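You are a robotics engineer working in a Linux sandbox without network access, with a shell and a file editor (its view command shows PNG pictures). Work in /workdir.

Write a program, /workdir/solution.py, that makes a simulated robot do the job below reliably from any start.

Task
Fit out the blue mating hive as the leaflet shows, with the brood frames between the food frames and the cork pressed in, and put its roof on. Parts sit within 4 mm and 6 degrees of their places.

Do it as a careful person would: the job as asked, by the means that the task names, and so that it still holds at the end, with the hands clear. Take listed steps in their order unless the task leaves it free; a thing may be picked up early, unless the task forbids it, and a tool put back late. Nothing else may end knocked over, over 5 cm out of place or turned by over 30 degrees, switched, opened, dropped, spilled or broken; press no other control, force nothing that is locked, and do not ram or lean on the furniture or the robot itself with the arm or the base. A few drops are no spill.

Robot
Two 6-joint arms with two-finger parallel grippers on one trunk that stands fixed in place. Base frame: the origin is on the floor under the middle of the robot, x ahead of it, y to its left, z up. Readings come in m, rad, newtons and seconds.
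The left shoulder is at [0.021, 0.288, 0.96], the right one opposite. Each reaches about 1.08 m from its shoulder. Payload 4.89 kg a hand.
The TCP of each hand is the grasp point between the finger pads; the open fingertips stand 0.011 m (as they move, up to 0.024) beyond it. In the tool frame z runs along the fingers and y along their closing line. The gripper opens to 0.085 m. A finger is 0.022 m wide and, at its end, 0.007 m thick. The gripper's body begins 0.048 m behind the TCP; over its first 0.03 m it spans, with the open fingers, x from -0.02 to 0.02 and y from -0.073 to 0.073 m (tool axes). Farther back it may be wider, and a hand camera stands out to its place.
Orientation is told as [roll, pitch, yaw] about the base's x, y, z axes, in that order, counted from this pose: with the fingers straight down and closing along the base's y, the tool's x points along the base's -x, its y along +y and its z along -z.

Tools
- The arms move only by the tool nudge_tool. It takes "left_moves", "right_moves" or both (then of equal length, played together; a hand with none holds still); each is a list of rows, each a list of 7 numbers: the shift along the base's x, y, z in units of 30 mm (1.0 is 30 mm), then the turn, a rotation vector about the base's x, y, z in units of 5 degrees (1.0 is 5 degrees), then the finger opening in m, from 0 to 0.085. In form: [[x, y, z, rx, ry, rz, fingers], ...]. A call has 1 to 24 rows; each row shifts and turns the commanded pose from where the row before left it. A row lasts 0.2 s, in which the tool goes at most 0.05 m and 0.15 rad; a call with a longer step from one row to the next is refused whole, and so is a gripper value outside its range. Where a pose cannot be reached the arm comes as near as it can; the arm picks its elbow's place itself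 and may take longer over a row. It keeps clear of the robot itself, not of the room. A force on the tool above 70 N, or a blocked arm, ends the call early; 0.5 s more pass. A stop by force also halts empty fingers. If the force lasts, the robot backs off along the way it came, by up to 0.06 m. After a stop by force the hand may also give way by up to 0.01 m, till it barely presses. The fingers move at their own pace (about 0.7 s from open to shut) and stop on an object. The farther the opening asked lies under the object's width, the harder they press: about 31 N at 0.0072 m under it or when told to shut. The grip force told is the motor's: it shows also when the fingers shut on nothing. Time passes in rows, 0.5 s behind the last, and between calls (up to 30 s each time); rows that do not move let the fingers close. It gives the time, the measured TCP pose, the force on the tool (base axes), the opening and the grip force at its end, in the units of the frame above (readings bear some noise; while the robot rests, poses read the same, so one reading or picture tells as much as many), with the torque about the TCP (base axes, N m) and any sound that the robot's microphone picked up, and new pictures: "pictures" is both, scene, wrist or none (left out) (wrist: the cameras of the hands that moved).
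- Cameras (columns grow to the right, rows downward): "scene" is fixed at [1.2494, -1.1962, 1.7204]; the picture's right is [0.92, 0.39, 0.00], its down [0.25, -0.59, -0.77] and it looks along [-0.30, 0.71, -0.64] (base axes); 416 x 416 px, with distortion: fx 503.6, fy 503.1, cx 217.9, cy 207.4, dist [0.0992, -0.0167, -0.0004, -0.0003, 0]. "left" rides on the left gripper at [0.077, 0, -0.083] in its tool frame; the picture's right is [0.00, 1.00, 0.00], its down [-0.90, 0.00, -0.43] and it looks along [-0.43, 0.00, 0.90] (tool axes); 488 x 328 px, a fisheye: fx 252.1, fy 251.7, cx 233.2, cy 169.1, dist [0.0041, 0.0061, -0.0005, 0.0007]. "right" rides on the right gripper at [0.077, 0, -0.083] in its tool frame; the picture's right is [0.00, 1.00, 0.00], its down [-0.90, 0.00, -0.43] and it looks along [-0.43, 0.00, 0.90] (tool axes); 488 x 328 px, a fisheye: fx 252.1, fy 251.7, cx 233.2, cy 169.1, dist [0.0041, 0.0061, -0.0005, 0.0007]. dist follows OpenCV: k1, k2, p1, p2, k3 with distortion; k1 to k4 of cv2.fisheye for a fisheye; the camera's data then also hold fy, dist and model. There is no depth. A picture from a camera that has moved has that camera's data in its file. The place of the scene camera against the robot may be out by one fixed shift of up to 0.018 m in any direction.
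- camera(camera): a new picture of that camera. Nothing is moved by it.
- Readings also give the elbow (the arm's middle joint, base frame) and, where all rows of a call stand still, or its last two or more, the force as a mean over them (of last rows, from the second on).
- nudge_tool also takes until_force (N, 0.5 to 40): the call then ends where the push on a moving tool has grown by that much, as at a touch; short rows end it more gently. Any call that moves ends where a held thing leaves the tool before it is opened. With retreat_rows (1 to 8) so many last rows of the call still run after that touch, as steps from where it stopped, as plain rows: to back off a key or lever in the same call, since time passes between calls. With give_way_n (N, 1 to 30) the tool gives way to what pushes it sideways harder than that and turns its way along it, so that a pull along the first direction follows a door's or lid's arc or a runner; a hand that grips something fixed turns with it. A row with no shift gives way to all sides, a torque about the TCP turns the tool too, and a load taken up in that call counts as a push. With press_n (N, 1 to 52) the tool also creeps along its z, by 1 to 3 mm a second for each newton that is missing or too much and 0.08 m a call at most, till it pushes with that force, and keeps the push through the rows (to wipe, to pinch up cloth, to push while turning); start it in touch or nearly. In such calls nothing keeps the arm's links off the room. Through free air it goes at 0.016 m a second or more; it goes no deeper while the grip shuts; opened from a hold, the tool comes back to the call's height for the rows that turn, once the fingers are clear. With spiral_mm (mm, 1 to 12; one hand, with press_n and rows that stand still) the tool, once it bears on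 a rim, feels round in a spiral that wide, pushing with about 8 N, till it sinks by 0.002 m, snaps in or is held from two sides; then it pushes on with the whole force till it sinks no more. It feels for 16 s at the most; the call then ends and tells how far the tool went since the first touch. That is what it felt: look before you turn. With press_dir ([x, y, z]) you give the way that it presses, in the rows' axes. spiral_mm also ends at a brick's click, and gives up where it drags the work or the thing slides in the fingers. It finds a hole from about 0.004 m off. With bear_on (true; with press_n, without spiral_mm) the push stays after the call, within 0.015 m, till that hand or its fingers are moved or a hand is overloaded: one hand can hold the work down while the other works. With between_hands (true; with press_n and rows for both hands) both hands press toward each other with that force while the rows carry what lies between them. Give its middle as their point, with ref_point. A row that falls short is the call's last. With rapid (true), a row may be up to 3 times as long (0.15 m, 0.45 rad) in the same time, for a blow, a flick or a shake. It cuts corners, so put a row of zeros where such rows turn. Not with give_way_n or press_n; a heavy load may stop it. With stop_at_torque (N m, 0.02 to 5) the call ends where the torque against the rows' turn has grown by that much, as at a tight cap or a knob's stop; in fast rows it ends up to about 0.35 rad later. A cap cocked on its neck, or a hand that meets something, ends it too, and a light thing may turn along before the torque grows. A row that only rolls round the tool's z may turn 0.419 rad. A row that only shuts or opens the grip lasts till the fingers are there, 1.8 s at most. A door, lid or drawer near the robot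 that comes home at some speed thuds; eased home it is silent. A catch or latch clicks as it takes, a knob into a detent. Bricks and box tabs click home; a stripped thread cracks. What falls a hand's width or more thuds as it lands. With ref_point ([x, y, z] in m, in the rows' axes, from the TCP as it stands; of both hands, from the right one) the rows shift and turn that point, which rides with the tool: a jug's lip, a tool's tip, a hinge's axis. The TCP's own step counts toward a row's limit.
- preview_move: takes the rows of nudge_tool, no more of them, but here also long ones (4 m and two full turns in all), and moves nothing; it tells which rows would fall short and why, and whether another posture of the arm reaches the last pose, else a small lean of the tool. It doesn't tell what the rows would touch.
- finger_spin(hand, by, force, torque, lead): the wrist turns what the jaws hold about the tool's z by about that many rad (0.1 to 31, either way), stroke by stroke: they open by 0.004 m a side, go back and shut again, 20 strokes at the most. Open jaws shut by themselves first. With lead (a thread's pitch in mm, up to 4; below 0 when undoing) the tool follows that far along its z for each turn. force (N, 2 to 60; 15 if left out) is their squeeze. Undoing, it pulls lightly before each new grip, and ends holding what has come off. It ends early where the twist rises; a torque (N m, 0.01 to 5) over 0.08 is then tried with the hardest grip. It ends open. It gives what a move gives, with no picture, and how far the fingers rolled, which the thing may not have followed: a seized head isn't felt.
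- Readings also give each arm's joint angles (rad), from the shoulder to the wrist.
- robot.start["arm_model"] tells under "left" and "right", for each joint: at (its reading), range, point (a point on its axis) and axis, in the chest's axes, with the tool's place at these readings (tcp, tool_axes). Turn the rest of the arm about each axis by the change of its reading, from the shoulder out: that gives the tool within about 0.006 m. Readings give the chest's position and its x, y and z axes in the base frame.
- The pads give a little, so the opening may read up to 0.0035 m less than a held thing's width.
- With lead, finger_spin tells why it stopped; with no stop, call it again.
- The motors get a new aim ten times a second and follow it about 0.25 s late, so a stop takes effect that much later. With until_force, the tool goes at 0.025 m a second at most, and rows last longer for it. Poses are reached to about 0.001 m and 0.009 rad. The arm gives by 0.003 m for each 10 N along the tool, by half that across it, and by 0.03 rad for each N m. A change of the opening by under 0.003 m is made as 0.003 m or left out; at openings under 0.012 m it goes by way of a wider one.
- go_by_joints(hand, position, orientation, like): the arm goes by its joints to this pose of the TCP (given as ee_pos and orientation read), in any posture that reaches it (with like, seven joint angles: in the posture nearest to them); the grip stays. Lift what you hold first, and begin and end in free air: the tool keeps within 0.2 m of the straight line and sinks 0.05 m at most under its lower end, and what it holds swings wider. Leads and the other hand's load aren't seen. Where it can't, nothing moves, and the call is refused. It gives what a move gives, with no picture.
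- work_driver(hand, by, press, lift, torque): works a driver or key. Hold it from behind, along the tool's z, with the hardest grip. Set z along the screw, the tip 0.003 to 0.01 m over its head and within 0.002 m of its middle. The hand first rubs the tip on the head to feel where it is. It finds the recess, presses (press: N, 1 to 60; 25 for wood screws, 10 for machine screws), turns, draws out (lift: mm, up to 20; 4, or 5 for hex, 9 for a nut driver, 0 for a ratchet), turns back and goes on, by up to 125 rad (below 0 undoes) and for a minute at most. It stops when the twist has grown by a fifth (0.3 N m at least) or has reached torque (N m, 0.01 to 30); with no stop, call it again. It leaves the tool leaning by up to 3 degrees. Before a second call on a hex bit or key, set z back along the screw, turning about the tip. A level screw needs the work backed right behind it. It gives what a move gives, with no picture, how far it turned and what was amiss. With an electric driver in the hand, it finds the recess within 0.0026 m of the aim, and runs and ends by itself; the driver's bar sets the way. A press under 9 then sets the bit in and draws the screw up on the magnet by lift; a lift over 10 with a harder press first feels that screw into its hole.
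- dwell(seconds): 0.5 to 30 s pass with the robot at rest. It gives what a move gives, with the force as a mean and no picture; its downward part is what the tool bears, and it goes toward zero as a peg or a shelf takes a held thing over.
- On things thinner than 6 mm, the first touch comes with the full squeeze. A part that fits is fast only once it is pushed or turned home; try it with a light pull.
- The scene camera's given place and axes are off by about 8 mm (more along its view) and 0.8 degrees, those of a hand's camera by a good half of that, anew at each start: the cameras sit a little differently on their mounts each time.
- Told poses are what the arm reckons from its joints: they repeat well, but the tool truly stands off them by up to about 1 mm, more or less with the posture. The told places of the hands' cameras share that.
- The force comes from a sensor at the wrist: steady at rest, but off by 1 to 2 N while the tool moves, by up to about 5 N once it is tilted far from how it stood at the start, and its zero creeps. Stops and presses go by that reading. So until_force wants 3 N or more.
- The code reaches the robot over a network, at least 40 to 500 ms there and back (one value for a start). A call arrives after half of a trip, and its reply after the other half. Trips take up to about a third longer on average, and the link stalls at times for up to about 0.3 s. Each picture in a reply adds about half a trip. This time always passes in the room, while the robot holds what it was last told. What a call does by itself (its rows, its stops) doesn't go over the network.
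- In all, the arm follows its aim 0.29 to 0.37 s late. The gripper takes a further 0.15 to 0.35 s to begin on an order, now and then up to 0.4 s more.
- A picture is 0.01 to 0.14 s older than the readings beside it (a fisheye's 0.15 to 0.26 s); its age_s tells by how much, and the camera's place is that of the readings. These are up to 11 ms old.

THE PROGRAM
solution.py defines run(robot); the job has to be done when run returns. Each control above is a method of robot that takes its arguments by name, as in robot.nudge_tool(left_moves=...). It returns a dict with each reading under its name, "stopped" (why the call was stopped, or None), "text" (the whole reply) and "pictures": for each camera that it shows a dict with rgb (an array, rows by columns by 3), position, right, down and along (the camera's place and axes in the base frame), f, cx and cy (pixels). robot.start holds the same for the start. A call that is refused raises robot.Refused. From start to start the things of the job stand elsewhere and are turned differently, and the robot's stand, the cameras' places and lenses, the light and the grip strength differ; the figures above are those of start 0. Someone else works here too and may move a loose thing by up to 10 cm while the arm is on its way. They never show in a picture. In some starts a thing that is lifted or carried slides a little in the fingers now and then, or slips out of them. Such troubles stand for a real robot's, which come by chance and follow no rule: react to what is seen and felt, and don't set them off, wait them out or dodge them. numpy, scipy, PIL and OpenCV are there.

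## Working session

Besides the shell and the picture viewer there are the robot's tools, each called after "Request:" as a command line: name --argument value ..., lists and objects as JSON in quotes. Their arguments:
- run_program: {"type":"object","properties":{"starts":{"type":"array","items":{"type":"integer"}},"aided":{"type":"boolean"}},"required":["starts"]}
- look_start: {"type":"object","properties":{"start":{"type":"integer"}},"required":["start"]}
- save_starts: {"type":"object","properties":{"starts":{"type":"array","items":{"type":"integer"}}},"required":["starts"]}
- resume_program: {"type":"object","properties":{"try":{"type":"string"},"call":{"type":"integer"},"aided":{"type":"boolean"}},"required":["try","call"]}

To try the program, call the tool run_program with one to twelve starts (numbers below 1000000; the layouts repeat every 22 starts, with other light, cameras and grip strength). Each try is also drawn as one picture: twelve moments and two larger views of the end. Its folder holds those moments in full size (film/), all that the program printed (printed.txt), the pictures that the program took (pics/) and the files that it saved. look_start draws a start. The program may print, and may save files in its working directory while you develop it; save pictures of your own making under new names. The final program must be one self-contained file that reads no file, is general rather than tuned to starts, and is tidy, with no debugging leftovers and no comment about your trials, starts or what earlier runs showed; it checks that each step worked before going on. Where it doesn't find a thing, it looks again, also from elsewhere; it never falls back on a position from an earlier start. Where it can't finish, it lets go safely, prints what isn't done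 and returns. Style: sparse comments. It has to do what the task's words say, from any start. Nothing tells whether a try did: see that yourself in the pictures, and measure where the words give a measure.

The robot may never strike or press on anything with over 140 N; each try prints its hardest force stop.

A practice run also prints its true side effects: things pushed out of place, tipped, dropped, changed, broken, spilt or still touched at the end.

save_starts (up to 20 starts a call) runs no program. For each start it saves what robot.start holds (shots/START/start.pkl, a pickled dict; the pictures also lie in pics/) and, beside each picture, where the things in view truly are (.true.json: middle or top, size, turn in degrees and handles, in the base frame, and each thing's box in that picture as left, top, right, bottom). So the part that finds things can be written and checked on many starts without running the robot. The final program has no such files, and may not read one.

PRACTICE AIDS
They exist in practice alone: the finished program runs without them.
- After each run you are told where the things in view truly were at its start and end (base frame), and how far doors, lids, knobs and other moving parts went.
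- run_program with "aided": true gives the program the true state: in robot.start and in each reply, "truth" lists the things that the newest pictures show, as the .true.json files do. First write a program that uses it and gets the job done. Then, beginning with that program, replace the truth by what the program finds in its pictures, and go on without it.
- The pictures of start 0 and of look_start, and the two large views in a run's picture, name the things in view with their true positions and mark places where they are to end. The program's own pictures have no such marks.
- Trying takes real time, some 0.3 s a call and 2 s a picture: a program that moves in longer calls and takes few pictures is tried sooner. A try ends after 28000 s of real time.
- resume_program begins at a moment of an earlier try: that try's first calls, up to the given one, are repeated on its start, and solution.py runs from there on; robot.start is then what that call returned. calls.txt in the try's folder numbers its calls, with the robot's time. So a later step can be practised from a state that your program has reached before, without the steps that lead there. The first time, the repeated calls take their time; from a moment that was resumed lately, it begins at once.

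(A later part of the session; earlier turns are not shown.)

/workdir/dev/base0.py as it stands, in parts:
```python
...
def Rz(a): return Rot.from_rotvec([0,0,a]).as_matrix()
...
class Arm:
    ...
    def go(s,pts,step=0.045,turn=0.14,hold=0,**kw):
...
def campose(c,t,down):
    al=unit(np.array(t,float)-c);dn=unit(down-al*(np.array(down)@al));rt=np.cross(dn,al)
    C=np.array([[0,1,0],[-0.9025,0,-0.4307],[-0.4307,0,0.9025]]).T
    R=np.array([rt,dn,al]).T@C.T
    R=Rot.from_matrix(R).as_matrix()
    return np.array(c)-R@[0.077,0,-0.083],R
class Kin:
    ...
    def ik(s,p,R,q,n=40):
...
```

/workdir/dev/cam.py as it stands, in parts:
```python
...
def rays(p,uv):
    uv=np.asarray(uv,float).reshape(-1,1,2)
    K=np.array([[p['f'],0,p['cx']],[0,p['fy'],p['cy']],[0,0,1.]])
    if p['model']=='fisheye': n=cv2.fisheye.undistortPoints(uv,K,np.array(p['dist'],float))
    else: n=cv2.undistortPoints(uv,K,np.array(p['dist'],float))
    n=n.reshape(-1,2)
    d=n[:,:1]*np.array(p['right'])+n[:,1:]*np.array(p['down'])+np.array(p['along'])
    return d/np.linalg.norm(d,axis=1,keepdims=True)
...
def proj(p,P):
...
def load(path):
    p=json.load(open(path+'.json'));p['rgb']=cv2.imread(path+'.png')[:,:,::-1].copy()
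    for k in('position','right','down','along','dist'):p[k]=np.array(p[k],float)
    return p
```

View /workdir/view/m.png

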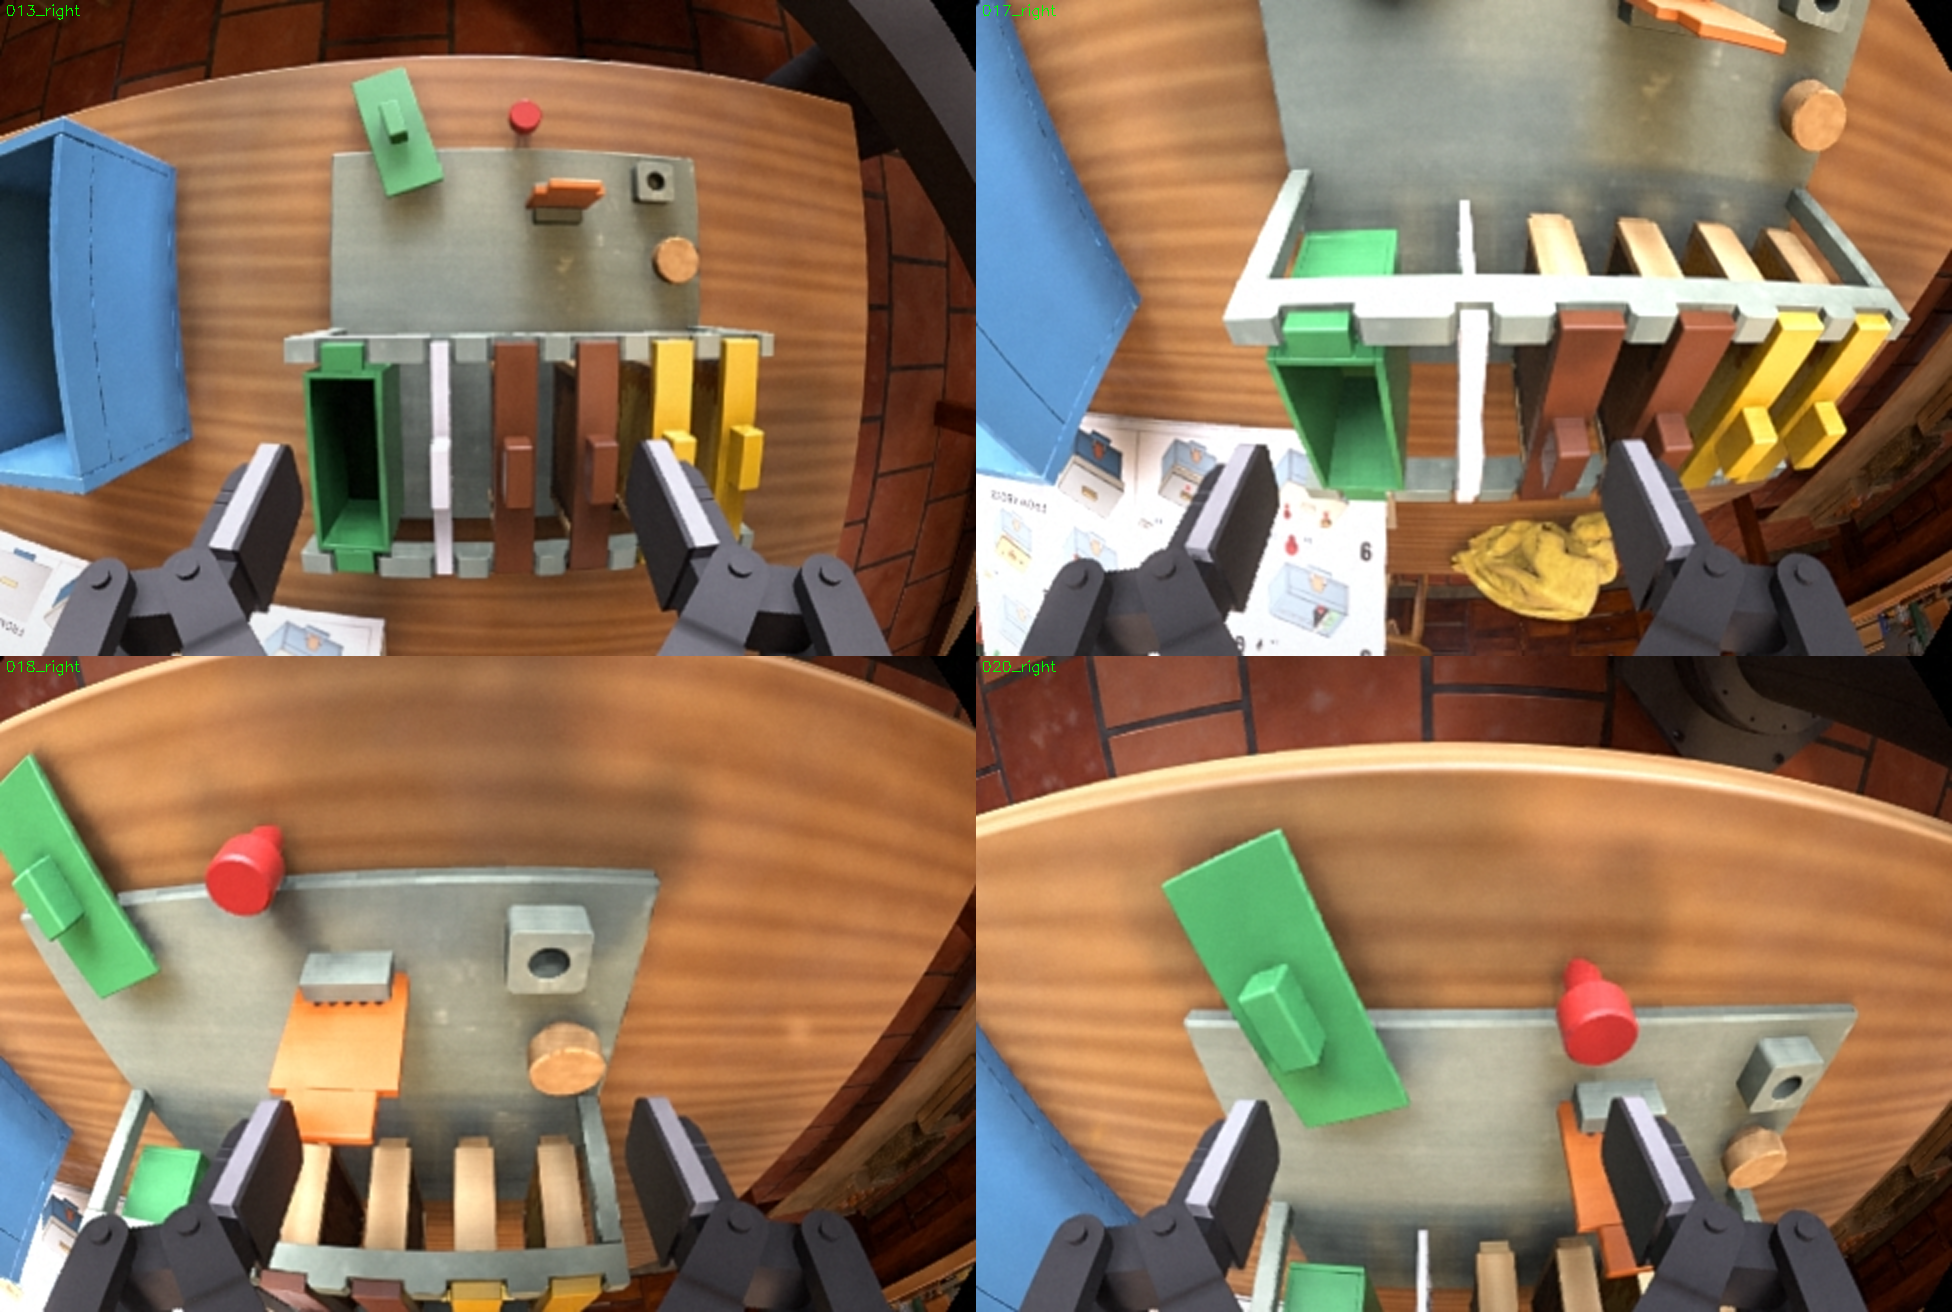

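View /workdir/view/m2.png

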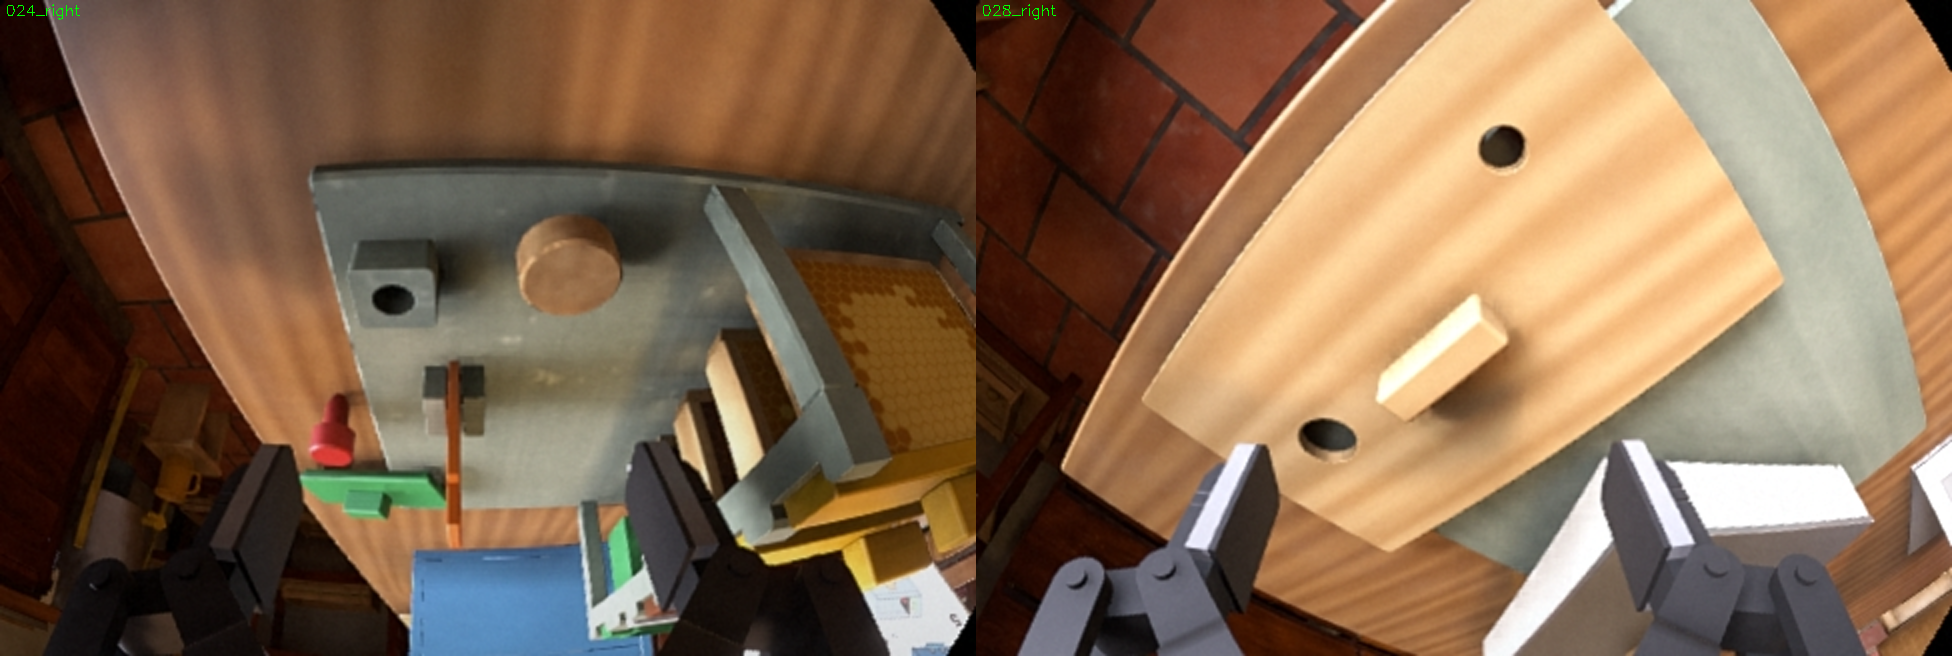

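```bash
cd /workdir; cat > dev/ba.py <<'E'
import sys,glob;sys.path.insert(0,'/workdir/dev')
from cam import *
from scipy.spatial.transform import Rotation as Rot
from scipy.optimize import least_squares
def fix(p,x):
    C=np.array([p['right'],p['down'],p['along']]).T;C=Rot.from_matrix(C).as_matrix()
    q=dict(p);q['position']=p['position']+C@x[:3];C=C@Rot.from_rotvec(x[3:6]).as_matrix()
    q['right'],q['down'],q['along']=C.T;return q
def calib(ps,verbose=True):
    sift=cv2.SIFT_create(contrastThreshold=0.02);F=[]
    for p in ps:
        g=cv2.resize(cv2.cvtColor(p['rgb'],cv2.COLOR_RGB2GRAY),None,fx=2,fy=2,interpolation=cv2.INTER_CUBIC)
        m=np.ones_like(g);m[430:,:320]=0;m[430:,610:]=0
        k,d=sift.detectAndCompute(g,m);uv=(np.array([a.pt for a in k])-0.25+0.5)/2-0.5
        C=np.array([p['right'],p['down'],p['along']]).T
        F.append((rays(p,uv)@np.linalg.inv(C).T,d))
    I=[];A=[];B=[]
    for i in range(len(ps)):
        for j in range(i):
            if np.linalg.norm(ps[i]['position']-ps[j]['position'])<0.02:continue
            for a,b in cv2.BFMatcher().knnMatch(F[i][1],F[j][1],k=2):
                if a.distance<0.7*b.distance:I.append((i,j));A.append(F[i][0][a.queryIdx]);B.append(F[j][0][a.trainIdx])
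    I=np.array(I);A=np.array(A);B=np.array(B)
    def res(x):
        q=[fix(p,x) for p in ps];C=np.array([np.array([p['right'],p['down'],p['along']]).T for p in q]);O=np.array([p['position'] for p in q])
        a=np.einsum('nij,nj->ni',C[I[:,0]],A);b=np.einsum('nij,nj->ni',C[I[:,1]],B);t=O[I[:,0]]-O[I[:,1]]
        na=np.cross(t,a);nb=np.cross(t,b)
        return 252*np.sum(na*b,1)/np.sqrt((na**2).sum(1)+(nb**2).sum(1))
    x=np.zeros(6)
    for s in(3,1,0.5):x=least_squares(res,x,loss='cauchy',f_scale=s,x_scale=0.003).x
    r=res(x)
    if verbose:print(len(r),(abs(r)<1).sum(),np.median(abs(r)),np.median(abs(res(x*0))),(x[:3]*1000).round(2),np.degrees(x[3:]).round(2))
    return x
if __name__=='__main__':
    a=[load(f[:-4]) for f in sorted(glob.glob('runs/006_start13/pics/*right.png'))]
    b=[load(f[:-4]) for f in sorted(glob.glob('runs/005_start13/pics/*right.png'))]
    calib(a);calib(b);x=calib(a+b[1:]);np.save('dev/x13.npy',x)
E
time python3 dev/ba.py
```

```text
3407 931 28.315537696415642 28.1138511373283 [ 1.48 -4.28 -3.94] [ 0.03 -0.14  0.56]
9916 4126 2.620024140280776 2.7310785812875613 [ 1.22 -5.29 -4.11] [ 0.15 -0.13  0.57]
22051 6851 17.297886151483294 17.37611318974658 [ 1.49 -4.07 -3.99] [ 0.04 -0.13  0.57]
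real	0m32.699s
user	0m57.098s
sys	0m1.184s
```

```bash
cd /workdir; cat > dev/ortho.py <<'E'
import sys,glob;sys.path.insert(0,'/workdir/dev')
from ba import *
def frame(x,y,yaw,z=0.745):
    return np.array([x,y,z]),Rot.from_euler('z',yaw,degrees=True).as_matrix()
def ortho(p,F,axis,val,ra,rb,s=4,grid=10,gain=1):
    "mm units. axis: normal; ra horizontal range, rb vertical range"
    o,R=F;a=np.arange(ra[0],ra[1],1/s);b=np.arange(rb[1],rb[0],-1/s);A,B=np.meshgrid(a,b);V=np.full_like(A,val)
    P=np.stack({'z':(A,B,V),'y':(A,V,B),'x':(V,A,B)}[axis],-1)/1000
    uv=proj(p,o+P@R.T).astype(np.float32)
    im=cv2.remap(p['rgb'][:,:,::-1].copy(),uv,None,cv2.INTER_CUBIC)
    im=(255*(im/255.)**(1/gain)).astype(np.uint8)
    for g in range(int(np.ceil(ra[0]/grid))*grid,int(ra[1]),grid):
        u=int(round((g-ra[0])*s));cv2.putText(im,str(g),(u+1,10),0,0.33,(0,255,255),1)
        im[::4,min(u,im.shape[1]-1)]=(0,255,255)
    for g in range(int(np.ceil(rb[0]/grid))*grid,int(rb[1]),grid):
        v=int(round((rb[1]-g)*s));cv2.putText(im,str(g),(0,v-2),0,0.33,(0,255,255),1)
        im[min(v,im.shape[0]-1),::4]=(0,255,255)
    return im
def tile(ims,cols,out='view/m.png'):
    H=max(i.shape[0] for i in ims);W=max(i.shape[1] for i in ims)
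    rows=-(-len(ims)//cols);o=np.zeros((rows*H,cols*W,3),np.uint8)
    for k,i in enumerate(ims):o[k//cols*H:k//cols*H+i.shape[0],k%cols*W:k%cols*W+i.shape[1]]=i
    cv2.imwrite(out,o)
x13=np.load('/workdir/dev/x13.npy')
def L(n,run='006_start13',x=x13):return fix(load(f'/workdir/runs/{run}/pics/{n:03d}_right'),x)
E
cat > /tmp/t.py <<'E'
import sys;sys.path.insert(0,'/workdir/dev')
from ortho import *
a=np.radians(48);H=frame(0.758-0.013*np.sin(a),-0.367+0.013*np.cos(a),48)
tile([ortho(L(1),H,'z',128,(-112,112),(-75,75)),ortho(L(10),H,'z',128,(-112,112),(-75,75)),ortho(L(4),H,'z',103,(-112,112),(-75,75),gain=1.5),ortho(L(5),H,'z',103,(-112,112),(-75,75),gain=1.5)],2)
E
python3 /tmp/t.py
```

```text
(no output)
```

View /workdir/view/m.png

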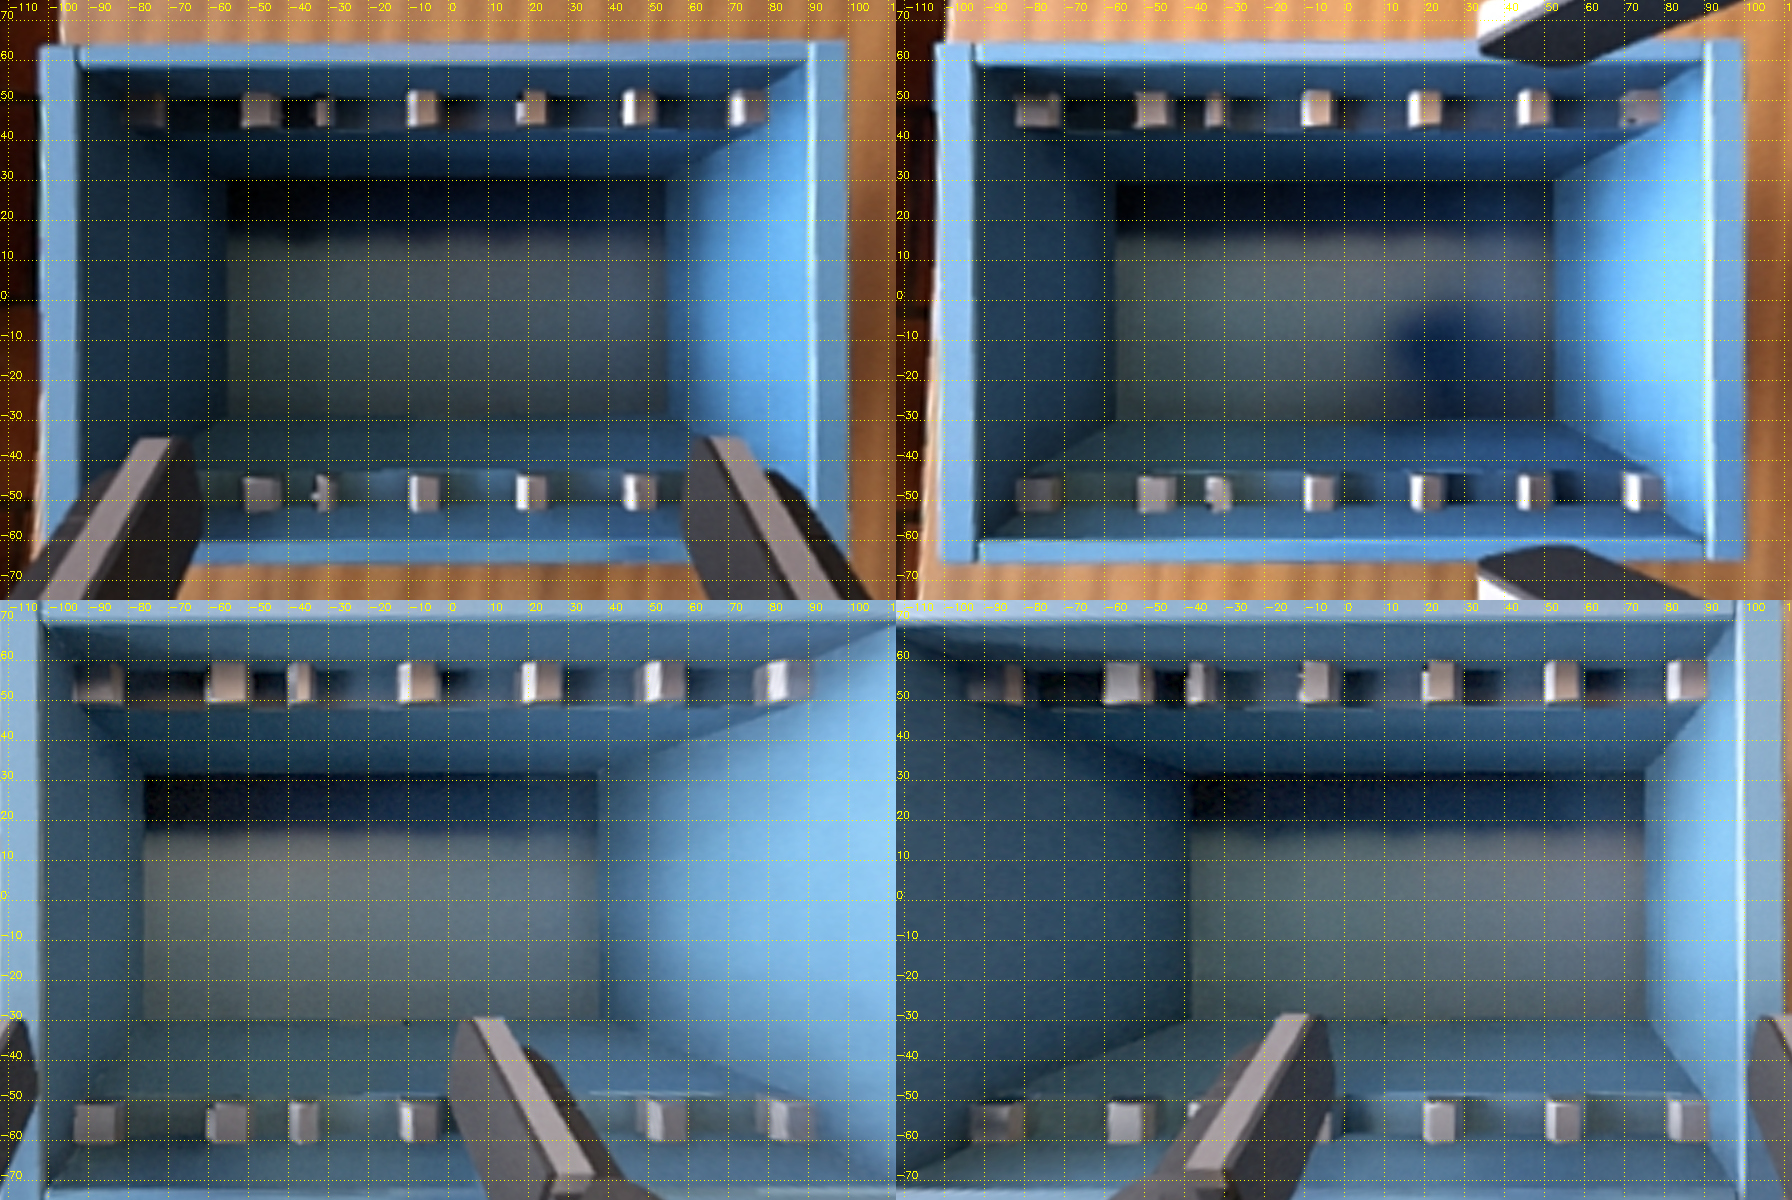

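```bash
cd /workdir; cat > /tmp/t.py <<'E'
import sys;sys.path.insert(0,'/workdir/dev')
from ortho import *
x=x13.copy();x[2]+=0.0015
a=np.radians(48);H=frame(0.758-0.013*np.sin(a),-0.367+0.013*np.cos(a),48);H=(H[0]+H[1]@[-0.0012,-0.0005,0],H[1])
k=dict(s=8,grid=5,gain=1.6)
tile([ortho(L(7,x=x),H,'z',36,(-45,45),(-100,-55),**k),ortho(L(8,x=x),H,'z',36,(-45,45),(-100,-55),**k),ortho(L(7,x=x),H,'z',8,(-45,45),(-100,-55),**k),ortho(L(8,x=x),H,'z',8,(-45,45),(-100,-55),**k),ortho(L(8,x=x),H,'y',-75,(-45,45),(0,50),**k),ortho(L(8,x=x),H,'y',-66,(-45,45),(0,50),**k)],2)
E
python3 /tmp/t.py
```

```text
(no output)
```

View /workdir/view/m.png

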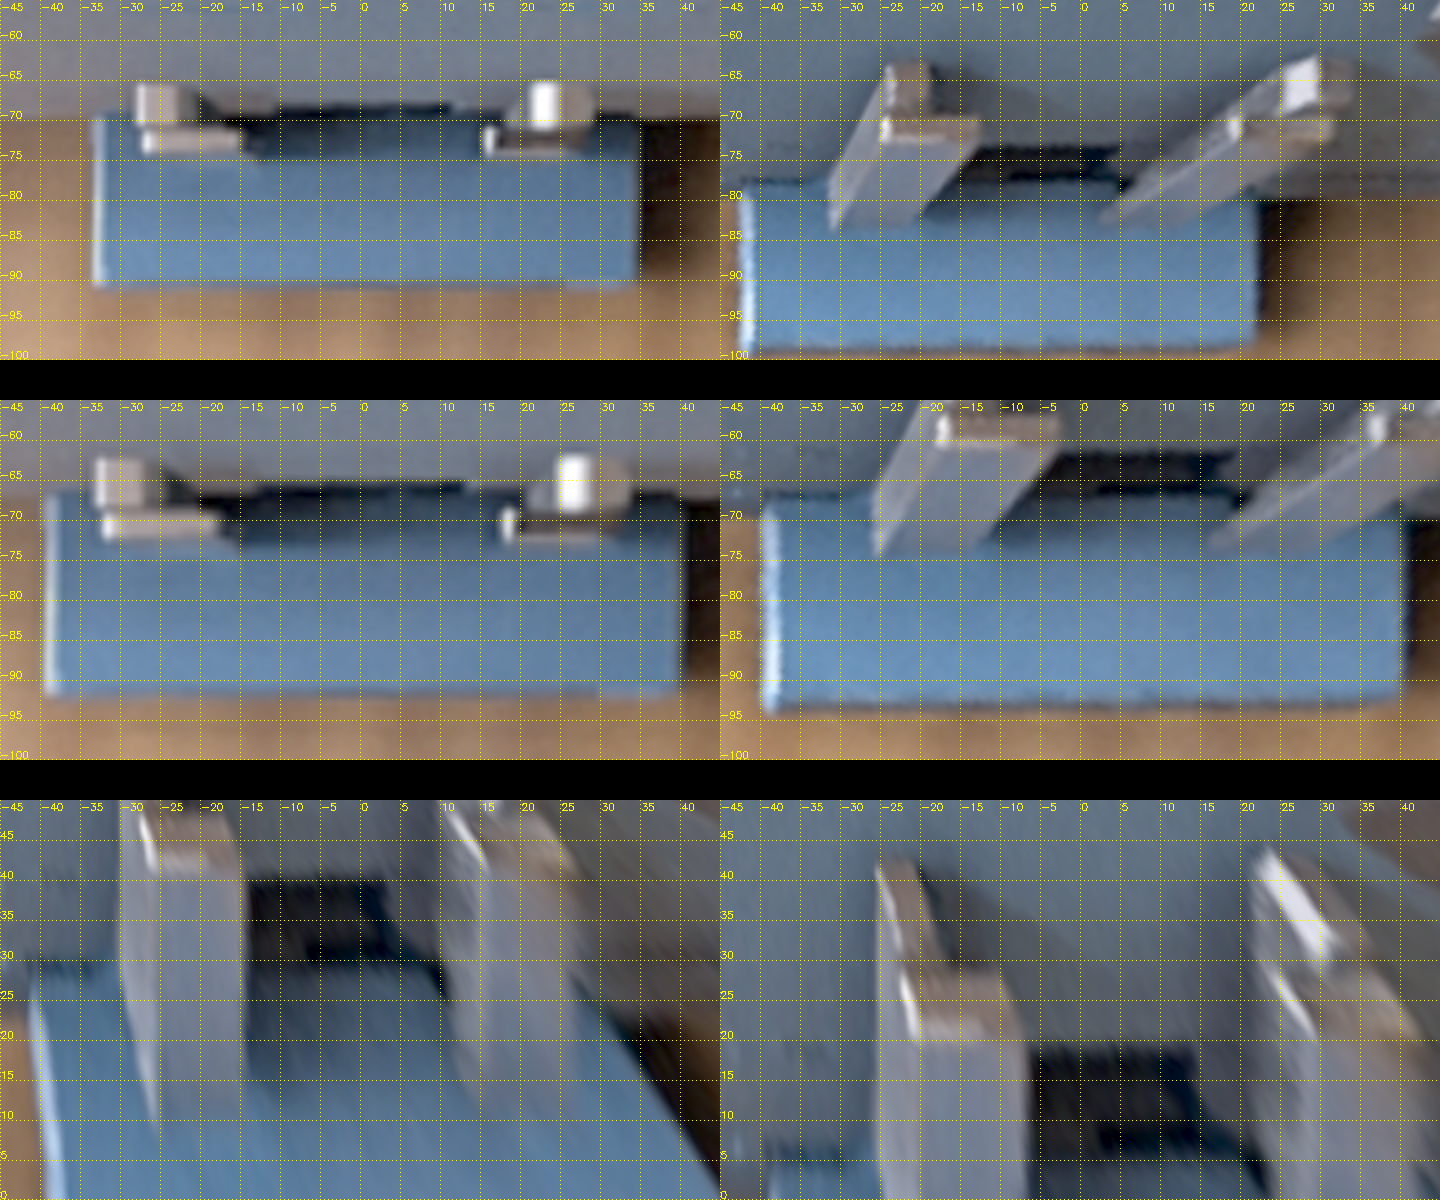

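```bash
cd /workdir
cat dev/base0.py > solution.py; cat >> solution.py <<'E'
def run(robot):
    B=Arm(robot,'left');B.go([([0.35,0.55,1.15],B.R,None)])
    A=Arm(robot,'right');K=Kin(robot.start,'right')
    def q():return np.array(A.last['right_joint angles'])[K.ix]
    T={t['name']:t for t in robot.start['truth']}
    def fr(n):
        t=T[n];return np.array([*t['centre'][:2],0.745]),Rz(np.radians(t['yaw']))
    def look(F,c,t,dn,via=None):
        o,R=F
        p,Q=campose(o+R@c,o+R@t,R@np.array(dn,float))
        _,e=K.ik(p,Q,q(),100)
        print(c,t,'ik',round(e,4),p.round(3))
        if e<1e-3:
            z=max(A.p[2],p[2],0.92)
            A.go([([*A.p[:2],z],A.R,None),([*p[:2],z],Q,None),(p,Q,None)],hold=3,pictures='wrist')
    G=fr('frame rack')
    look(G,[-0.06,0.055,0.255],[-0.06,0.055,0.1],[0,1,0])
    look(G,[0.07,0.055,0.255],[0.07,0.055,0.1],[0,1,0])
    look(G,[0.0,0.055,0.27],[0.0,0.055,0.1],[1,0,0])
    look(G,[-0.24,0.055,0.12],[-0.1,0.055,0.07],[1,0,0])
    look(G,[-0.02,-0.2,0.09],[-0.02,-0.08,0.05],[0,1,0])
    look(G,[0.04,-0.15,0.13],[0.04,0.0,0.1],[0,1,0])
    look(G,[-0.1,-0.2,0.09],[-0.13,-0.06,0.03],[0,1,0])
    look(G,[-0.06,-0.08,0.2],[-0.06,-0.08,0.02],[0,1,0])
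    look(G,[-0.06,-0.08,0.2],[-0.06,-0.08,0.02],[1,0,0])
    C=fr('feeder lid')
    look(C,[0,-0.11,0.1],[0,0,0.02],[0,1,0])
    look(C,[0,0,0.17],[0,0,0.02],[0,1,0])
    look(C,[-0.11,0,0.1],[0,0,0.02],[1,0,0])
    C=fr('inner cover')
    look(C,[0,0,0.22],[0,0,0.02],[1,0,0])
    look(C,[0,0,0.22],[0,0,0.02],[0,1,0])
    look(C,[0,-0.14,0.09],[0,0,0.02],[0,1,0])
    look(C,[-0.14,0,0.09],[0,0,0.02],[1,0,0])
    C=fr('hive roof')
    look(C,[-0.06,-0.08,0.22],[0,0,0.04],[1,1,0])
    look(C,[0,-0.15,0.12],[0,0,0.05],[0,1,0])
    look(C,[-0.15,0,0.12],[0,0,0.05],[1,0,0])
E
```

```text
(no output)
```

Request:
run_program --starts '[15]' --aided true

```text
start 15: the program ran to its end; ended at 70 s after 17 calls; force stops 0; side effects: none; picture: runs/007_start15/film.png
truly, at the start (base frame, m): hive body middle [0.817, -0.305, 0.809], turned -24.0 degrees; frame feeder middle [0.686, -0.184, 0.813], turned -45.0 degrees; queen excluder middle [0.653, -0.151, 0.811], turned -45.0 degrees; food frame middle [0.546, -0.044, 0.814], turned -45.0 degrees; brood frame middle [0.601, -0.099, 0.814], turned -45.0 degrees; brood frame middle [0.629, -0.126, 0.814], turned -45.0 degrees; food frame middle [0.573, -0.071, 0.814], turned -45.0 degrees; feeder lid middle [0.512, -0.29, 0.762], turned -39.0 degrees; entrance slide middle [0.504, -0.2, 0.786], turned -45.0 degrees; inner cover middle [0.889, -0.618, 0.765], turned -51.0 degrees; queen cell holder middle [0.422, -0.083, 0.761], turned -87.0 degrees; hive roof middle [1.018, -0.514, 0.782], turned -51.0 degrees; vent cork middle [0.474, -0.12, 0.762], turned -45.0 degrees; frame rack middle [0.58, -0.155, 0.795], turned -45.0 degrees
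truly, at the end (base frame, m): hive body middle [0.817, -0.305, 0.809], turned -24.0 degrees; frame feeder middle [0.686, -0.184, 0.813], turned -45.0 degrees; queen excluder middle [0.653, -0.151, 0.811], turned -45.0 degrees; food frame middle [0.546, -0.044, 0.814], turned -45.0 degrees; brood frame middle [0.601, -0.099, 0.814], turned -45.0 degrees; brood frame middle [0.629, -0.126, 0.814], turned -45.0 degrees; food frame middle [0.573, -0.071, 0.814], turned -45.0 degrees; feeder lid middle [0.512, -0.29, 0.762], turned -39.0 degrees; entrance slide middle [0.504, -0.2, 0.786], turned -45.0 degrees; inner cover middle [0.889, -0.618, 0.765], turned -51.0 degrees; queen cell holder middle [0.422, -0.083, 0.761], turned -87.0 degrees; hive roof middle [1.018, -0.514, 0.782], turned -51.0 degrees; vent cork middle [0.474, -0.12, 0.762], turned -45.0 degrees; roof board middle [0.958, -0.563, 0.749], turned -51.0 degrees; leaflet middle [1.082, -0.167, 0.878], turned -50.0 degrees
 F [0.8, -0.3, 1.8] gap 0.0853
[0.07, 0.055, 0.255] [0.07, 0.055, 0.1] ik 0.0 [ 0.692 -0.142  0.892]
right err [ 0.6 -0.3 -0.4] [-0.34  0.12  0.28] stop None F [0.9, -0.3, 1.7] gap 0.0853
[0.0, 0.055, 0.27] [0.0, 0.055, 0.1] ik 0.0 [ 0.643 -0.14   0.907]
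right err [-0.1  0.7  0.1] [-0.36  0.01  0.2 ] stop None F [0.9, -0.2, -0.6] gap 0.0853
[-0.24, 0.055, 0.12] [-0.1, 0.055, 0.07] ik 0.0 [ 0.529 -0.026  0.86 ]
right err [-0.8 -0.2  0.2] [ 0.28 -0.41  0.16] stop None F [-1.3, 1.2, 2.6] gap 0.0853
[-0.02, -0.2, 0.09] [-0.02, -0.08, 0.05] ik 0.0 [ 0.504 -0.202  0.833]
right err [-0.1  0.4 -0.2] [-0.35 -0.05  0.15] stop None F [-1.7, 0.5, -1.7] gap 0.0853
[0.04, -0.15, 0.13] [0.04, 0.0, 0.1] ik 0.0 [ 0.582 -0.21   0.887]
right err [ 0.2 -0.5  0.2] [-0.13  0.13  0.03] stop None F [-1.8, 0.6, -1.7] gap 0.0853
[-0.1, -0.2, 0.09] [-0.13, -0.06, 0.03] ik 0.0 [ 0.442 -0.141  0.82 ]
right err [-0.   0.1 -0.5] [ 0.22 -0.14 -0.26] stop None F [-0.9, 0.2, -2.2] gap 0.0853
[-0.06, -0.08, 0.2] [-0.06, -0.08, 0.02] ik 0.0 [ 0.505 -0.145  0.837]
right err [-0.1 -0.5  0.6] [-0.12  0.27 -0.24] stop None F [0.9, -0.1, 1.5] gap 0.0853
[-0.06, -0.08, 0.2] [-0.06, -0.08, 0.02] ik 0.0 [ 0.505 -0.193  0.837]
right err [0.1 0.9 0.1] [-0.28  0.01  0.18] stop None F [0.4, -0.3, -0.8] gap 0.0853
[0, -0.11, 0.1] [0, 0, 0.02] ik 0.0 [ 0.51  -0.292  0.809]
right err [-0.1  0.4  0.6] [-0.1  -0.05  0.17] stop None F [-0.5, 0.5, -1.1] gap 0.0853
[0, 0, 0.17] [0, 0, 0.02] ik 0.0 [ 0.533 -0.264  0.807]
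right err [ 0.2 -0.3 -0.8] [ 0.1  -0.08 -0.18] stop None F [0.8, 0.3, 1.8] gap 0.0853
[-0.11, 0, 0.1] [0, 0, 0.02] ik 0.0001 [ 0.51  -0.288  0.809]
right err [ 0.5 -0.2 -0.1] [0.18 0.06 0.04] stop None F [-0.7, 0.8, 1.7] gap 0.0853
[0, 0, 0.22] [0, 0, 0.02] ik 0.8603 [ 0.91  -0.644  0.857]
[0, 0, 0.22] [0, 0, 0.02] ik 0.3195 [ 0.915 -0.597  0.857]
[0, -0.14, 0.09] [0, 0, 0.02] ik 0.0 [ 0.867 -0.636  0.817]
right err [-0.   0.4  0.5] [-0.1  -0.16 -0.07] stop None F [-1.3, 0.9, -1.4] gap 0.0853
[-0.14, 0, 0.09] [0, 0, 0.02] ik 0.0 [ 0.871 -0.596  0.817]
right err [ 0.5  0.2 -0.3] [ 0.02 -0.04  0.04] stop None F [-1.2, 1.0, 2.4] gap 0.0853
[-0.06, -0.08, 0.22] [0, 0, 0.04] ik 0.2372 [ 1.    -0.52   0.887]
[0, -0.15, 0.12] [0, 0, 0.05] ik 0.0 [ 0.989 -0.538  0.85 ]
right err [-0.2 -0.3  0.3] [ 0.   -0.    0.19] stop None F [-1.5, 0.7, -1.2] gap 0.0853
[-0.15, 0, 0.12] [0, 0, 0.05] ik 0.0001 [ 0.994 -0.485  0.85 ]
right err [-0.3  0.6 -1. ] [ 0.18 -0.14 -0.04] stop None F [-0.8, 1.5, 2.6] gap 0.0853
```

```bash
cd /workdir; ls runs/007_start15/pics/*right.png | xargs -n1 basename | tr '\n' ' '; cat > /tmp/t.py <<'E'
import sys;sys.path.insert(0,'/workdir/dev')
from ortho import *
fs=sorted(glob.glob('runs/007_start15/pics/*right.png'))
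ps=[load(f[:-4]) for f in fs]
x=calib(ps);np.save('dev/x15.npy',x)
ps=[fix(p,x) for p in ps]
G=frame(0.58,-0.155,-45)
k=dict(s=5,grid=10,gain=1.3)
tile([ortho(ps[1],G,'z',119,(-130,30),(-10,120),**k),ortho(ps[2],G,'z',102,(-20,140),(-10,120),**k),ortho(ps[4],G,'x',-112,(-25,135),(0,130),**k),ortho(ps[6],G,'y',39,(-40,140),(0,130),**k)],2)
E
python3 /tmp/t.py
```

```text
000_right.png 002_right.png 004_right.png 005_right.png 007_right.png 008_right.png 010_right.png 011_right.png 013_right.png 014_right.png 016_right.png 018_right.png 019_right.png 021_right.png 022_right.png 024_right.png 025_right.png 2208 326 54.883751883525264 54.698965569896224 [-1.92 -3.2  -2.4 ] [-0.12 -0.27  0.  ]
```

View /workdir/view/m.png

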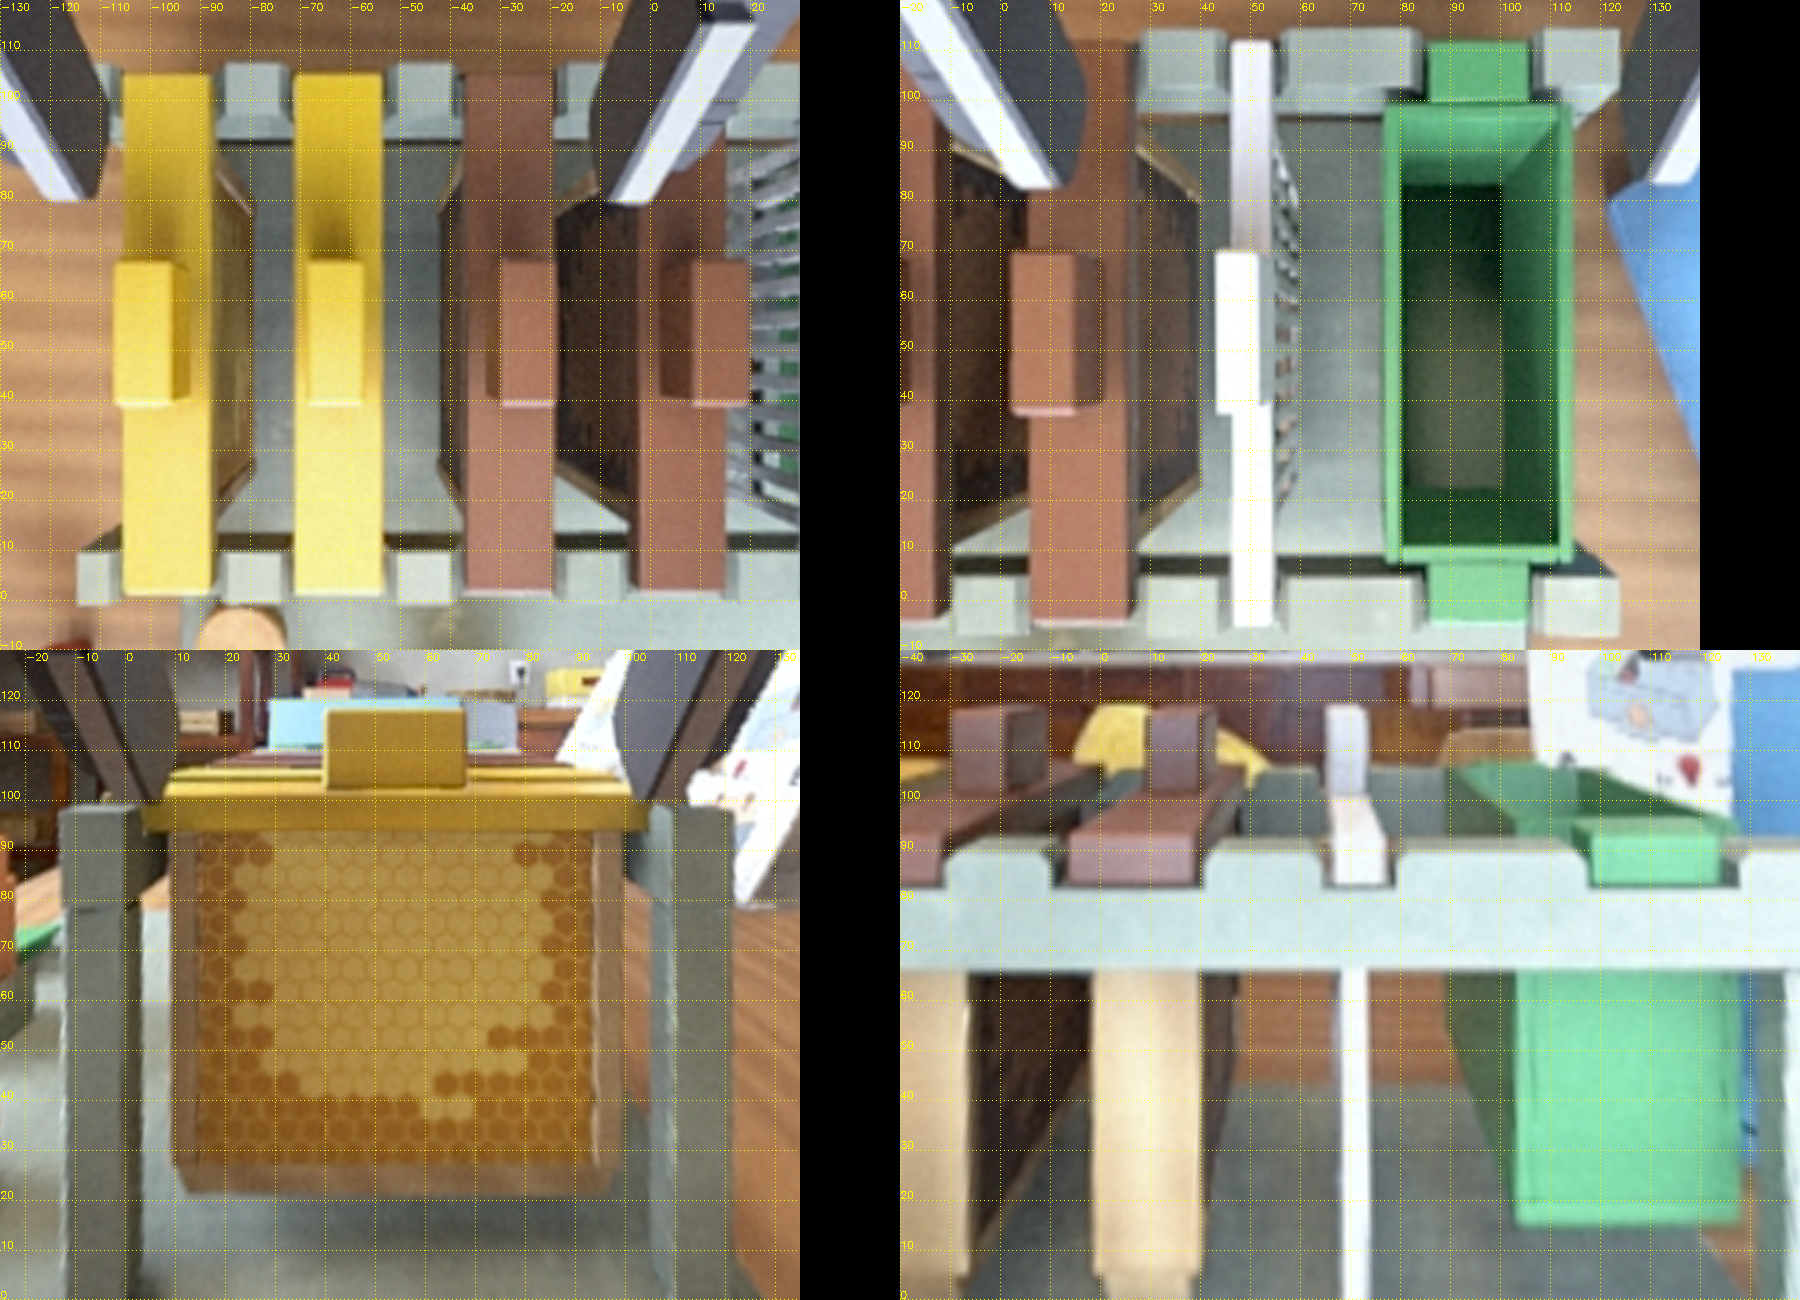

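```bash
cd /workdir
cat > /tmp/t.py <<'E'
import sys;sys.path.insert(0,'/workdir/dev')
from ortho import *
fs=sorted(glob.glob('runs/007_start15/pics/*right.png'))
x=np.load('dev/x15.npy')
ps=[fix(load(f[:-4]),x) for f in fs]
G=frame(0.58,-0.155,-45)
k=dict(s=6,grid=10,gain=1.3)
D=frame(0.512,-0.29,-39)
tile([ortho(ps[5],G,'y',-87.5,(-70,30),(0,85),**k),ortho(ps[7],G,'y',-61,(-190,-90),(-10,75),**k),ortho(ps[7],G,'y',-50,(-150,-50),(-10,75),**k),ortho(ps[8],G,'z',27,(-130,-30),(-120,-35),**k),ortho(ps[11],D,'z',10,(-50,50),(-50,50),**k),ortho(ps[12],D,'x',-6,(-50,50),(-20,65),**k)],3)
C=frame(0.889,-0.618,-51);Rf=frame(1.018,-0.514,-51)
k=dict(s=3.5,grid=10,gain=1.0)
tile([ortho(ps[13],C,'z',14,(-120,120),(-80,80),**k),ortho(ps[14],C,'z',14,(-120,120),(-80,80),**k),ortho(ps[13],C,'y',-7,(-120,120),(-20,60),**k),ortho(ps[14],C,'x',-22,(-120,120),(-20,60),**k),ortho(ps[15],Rf,'y',-8,(-120,120),(0,90),**k),ortho(ps[16],Rf,'x',-25,(-120,120),(0,90),**k)],2,'view/m2.png')
E
python3 /tmp/t.py
```

```text
(no output)
```

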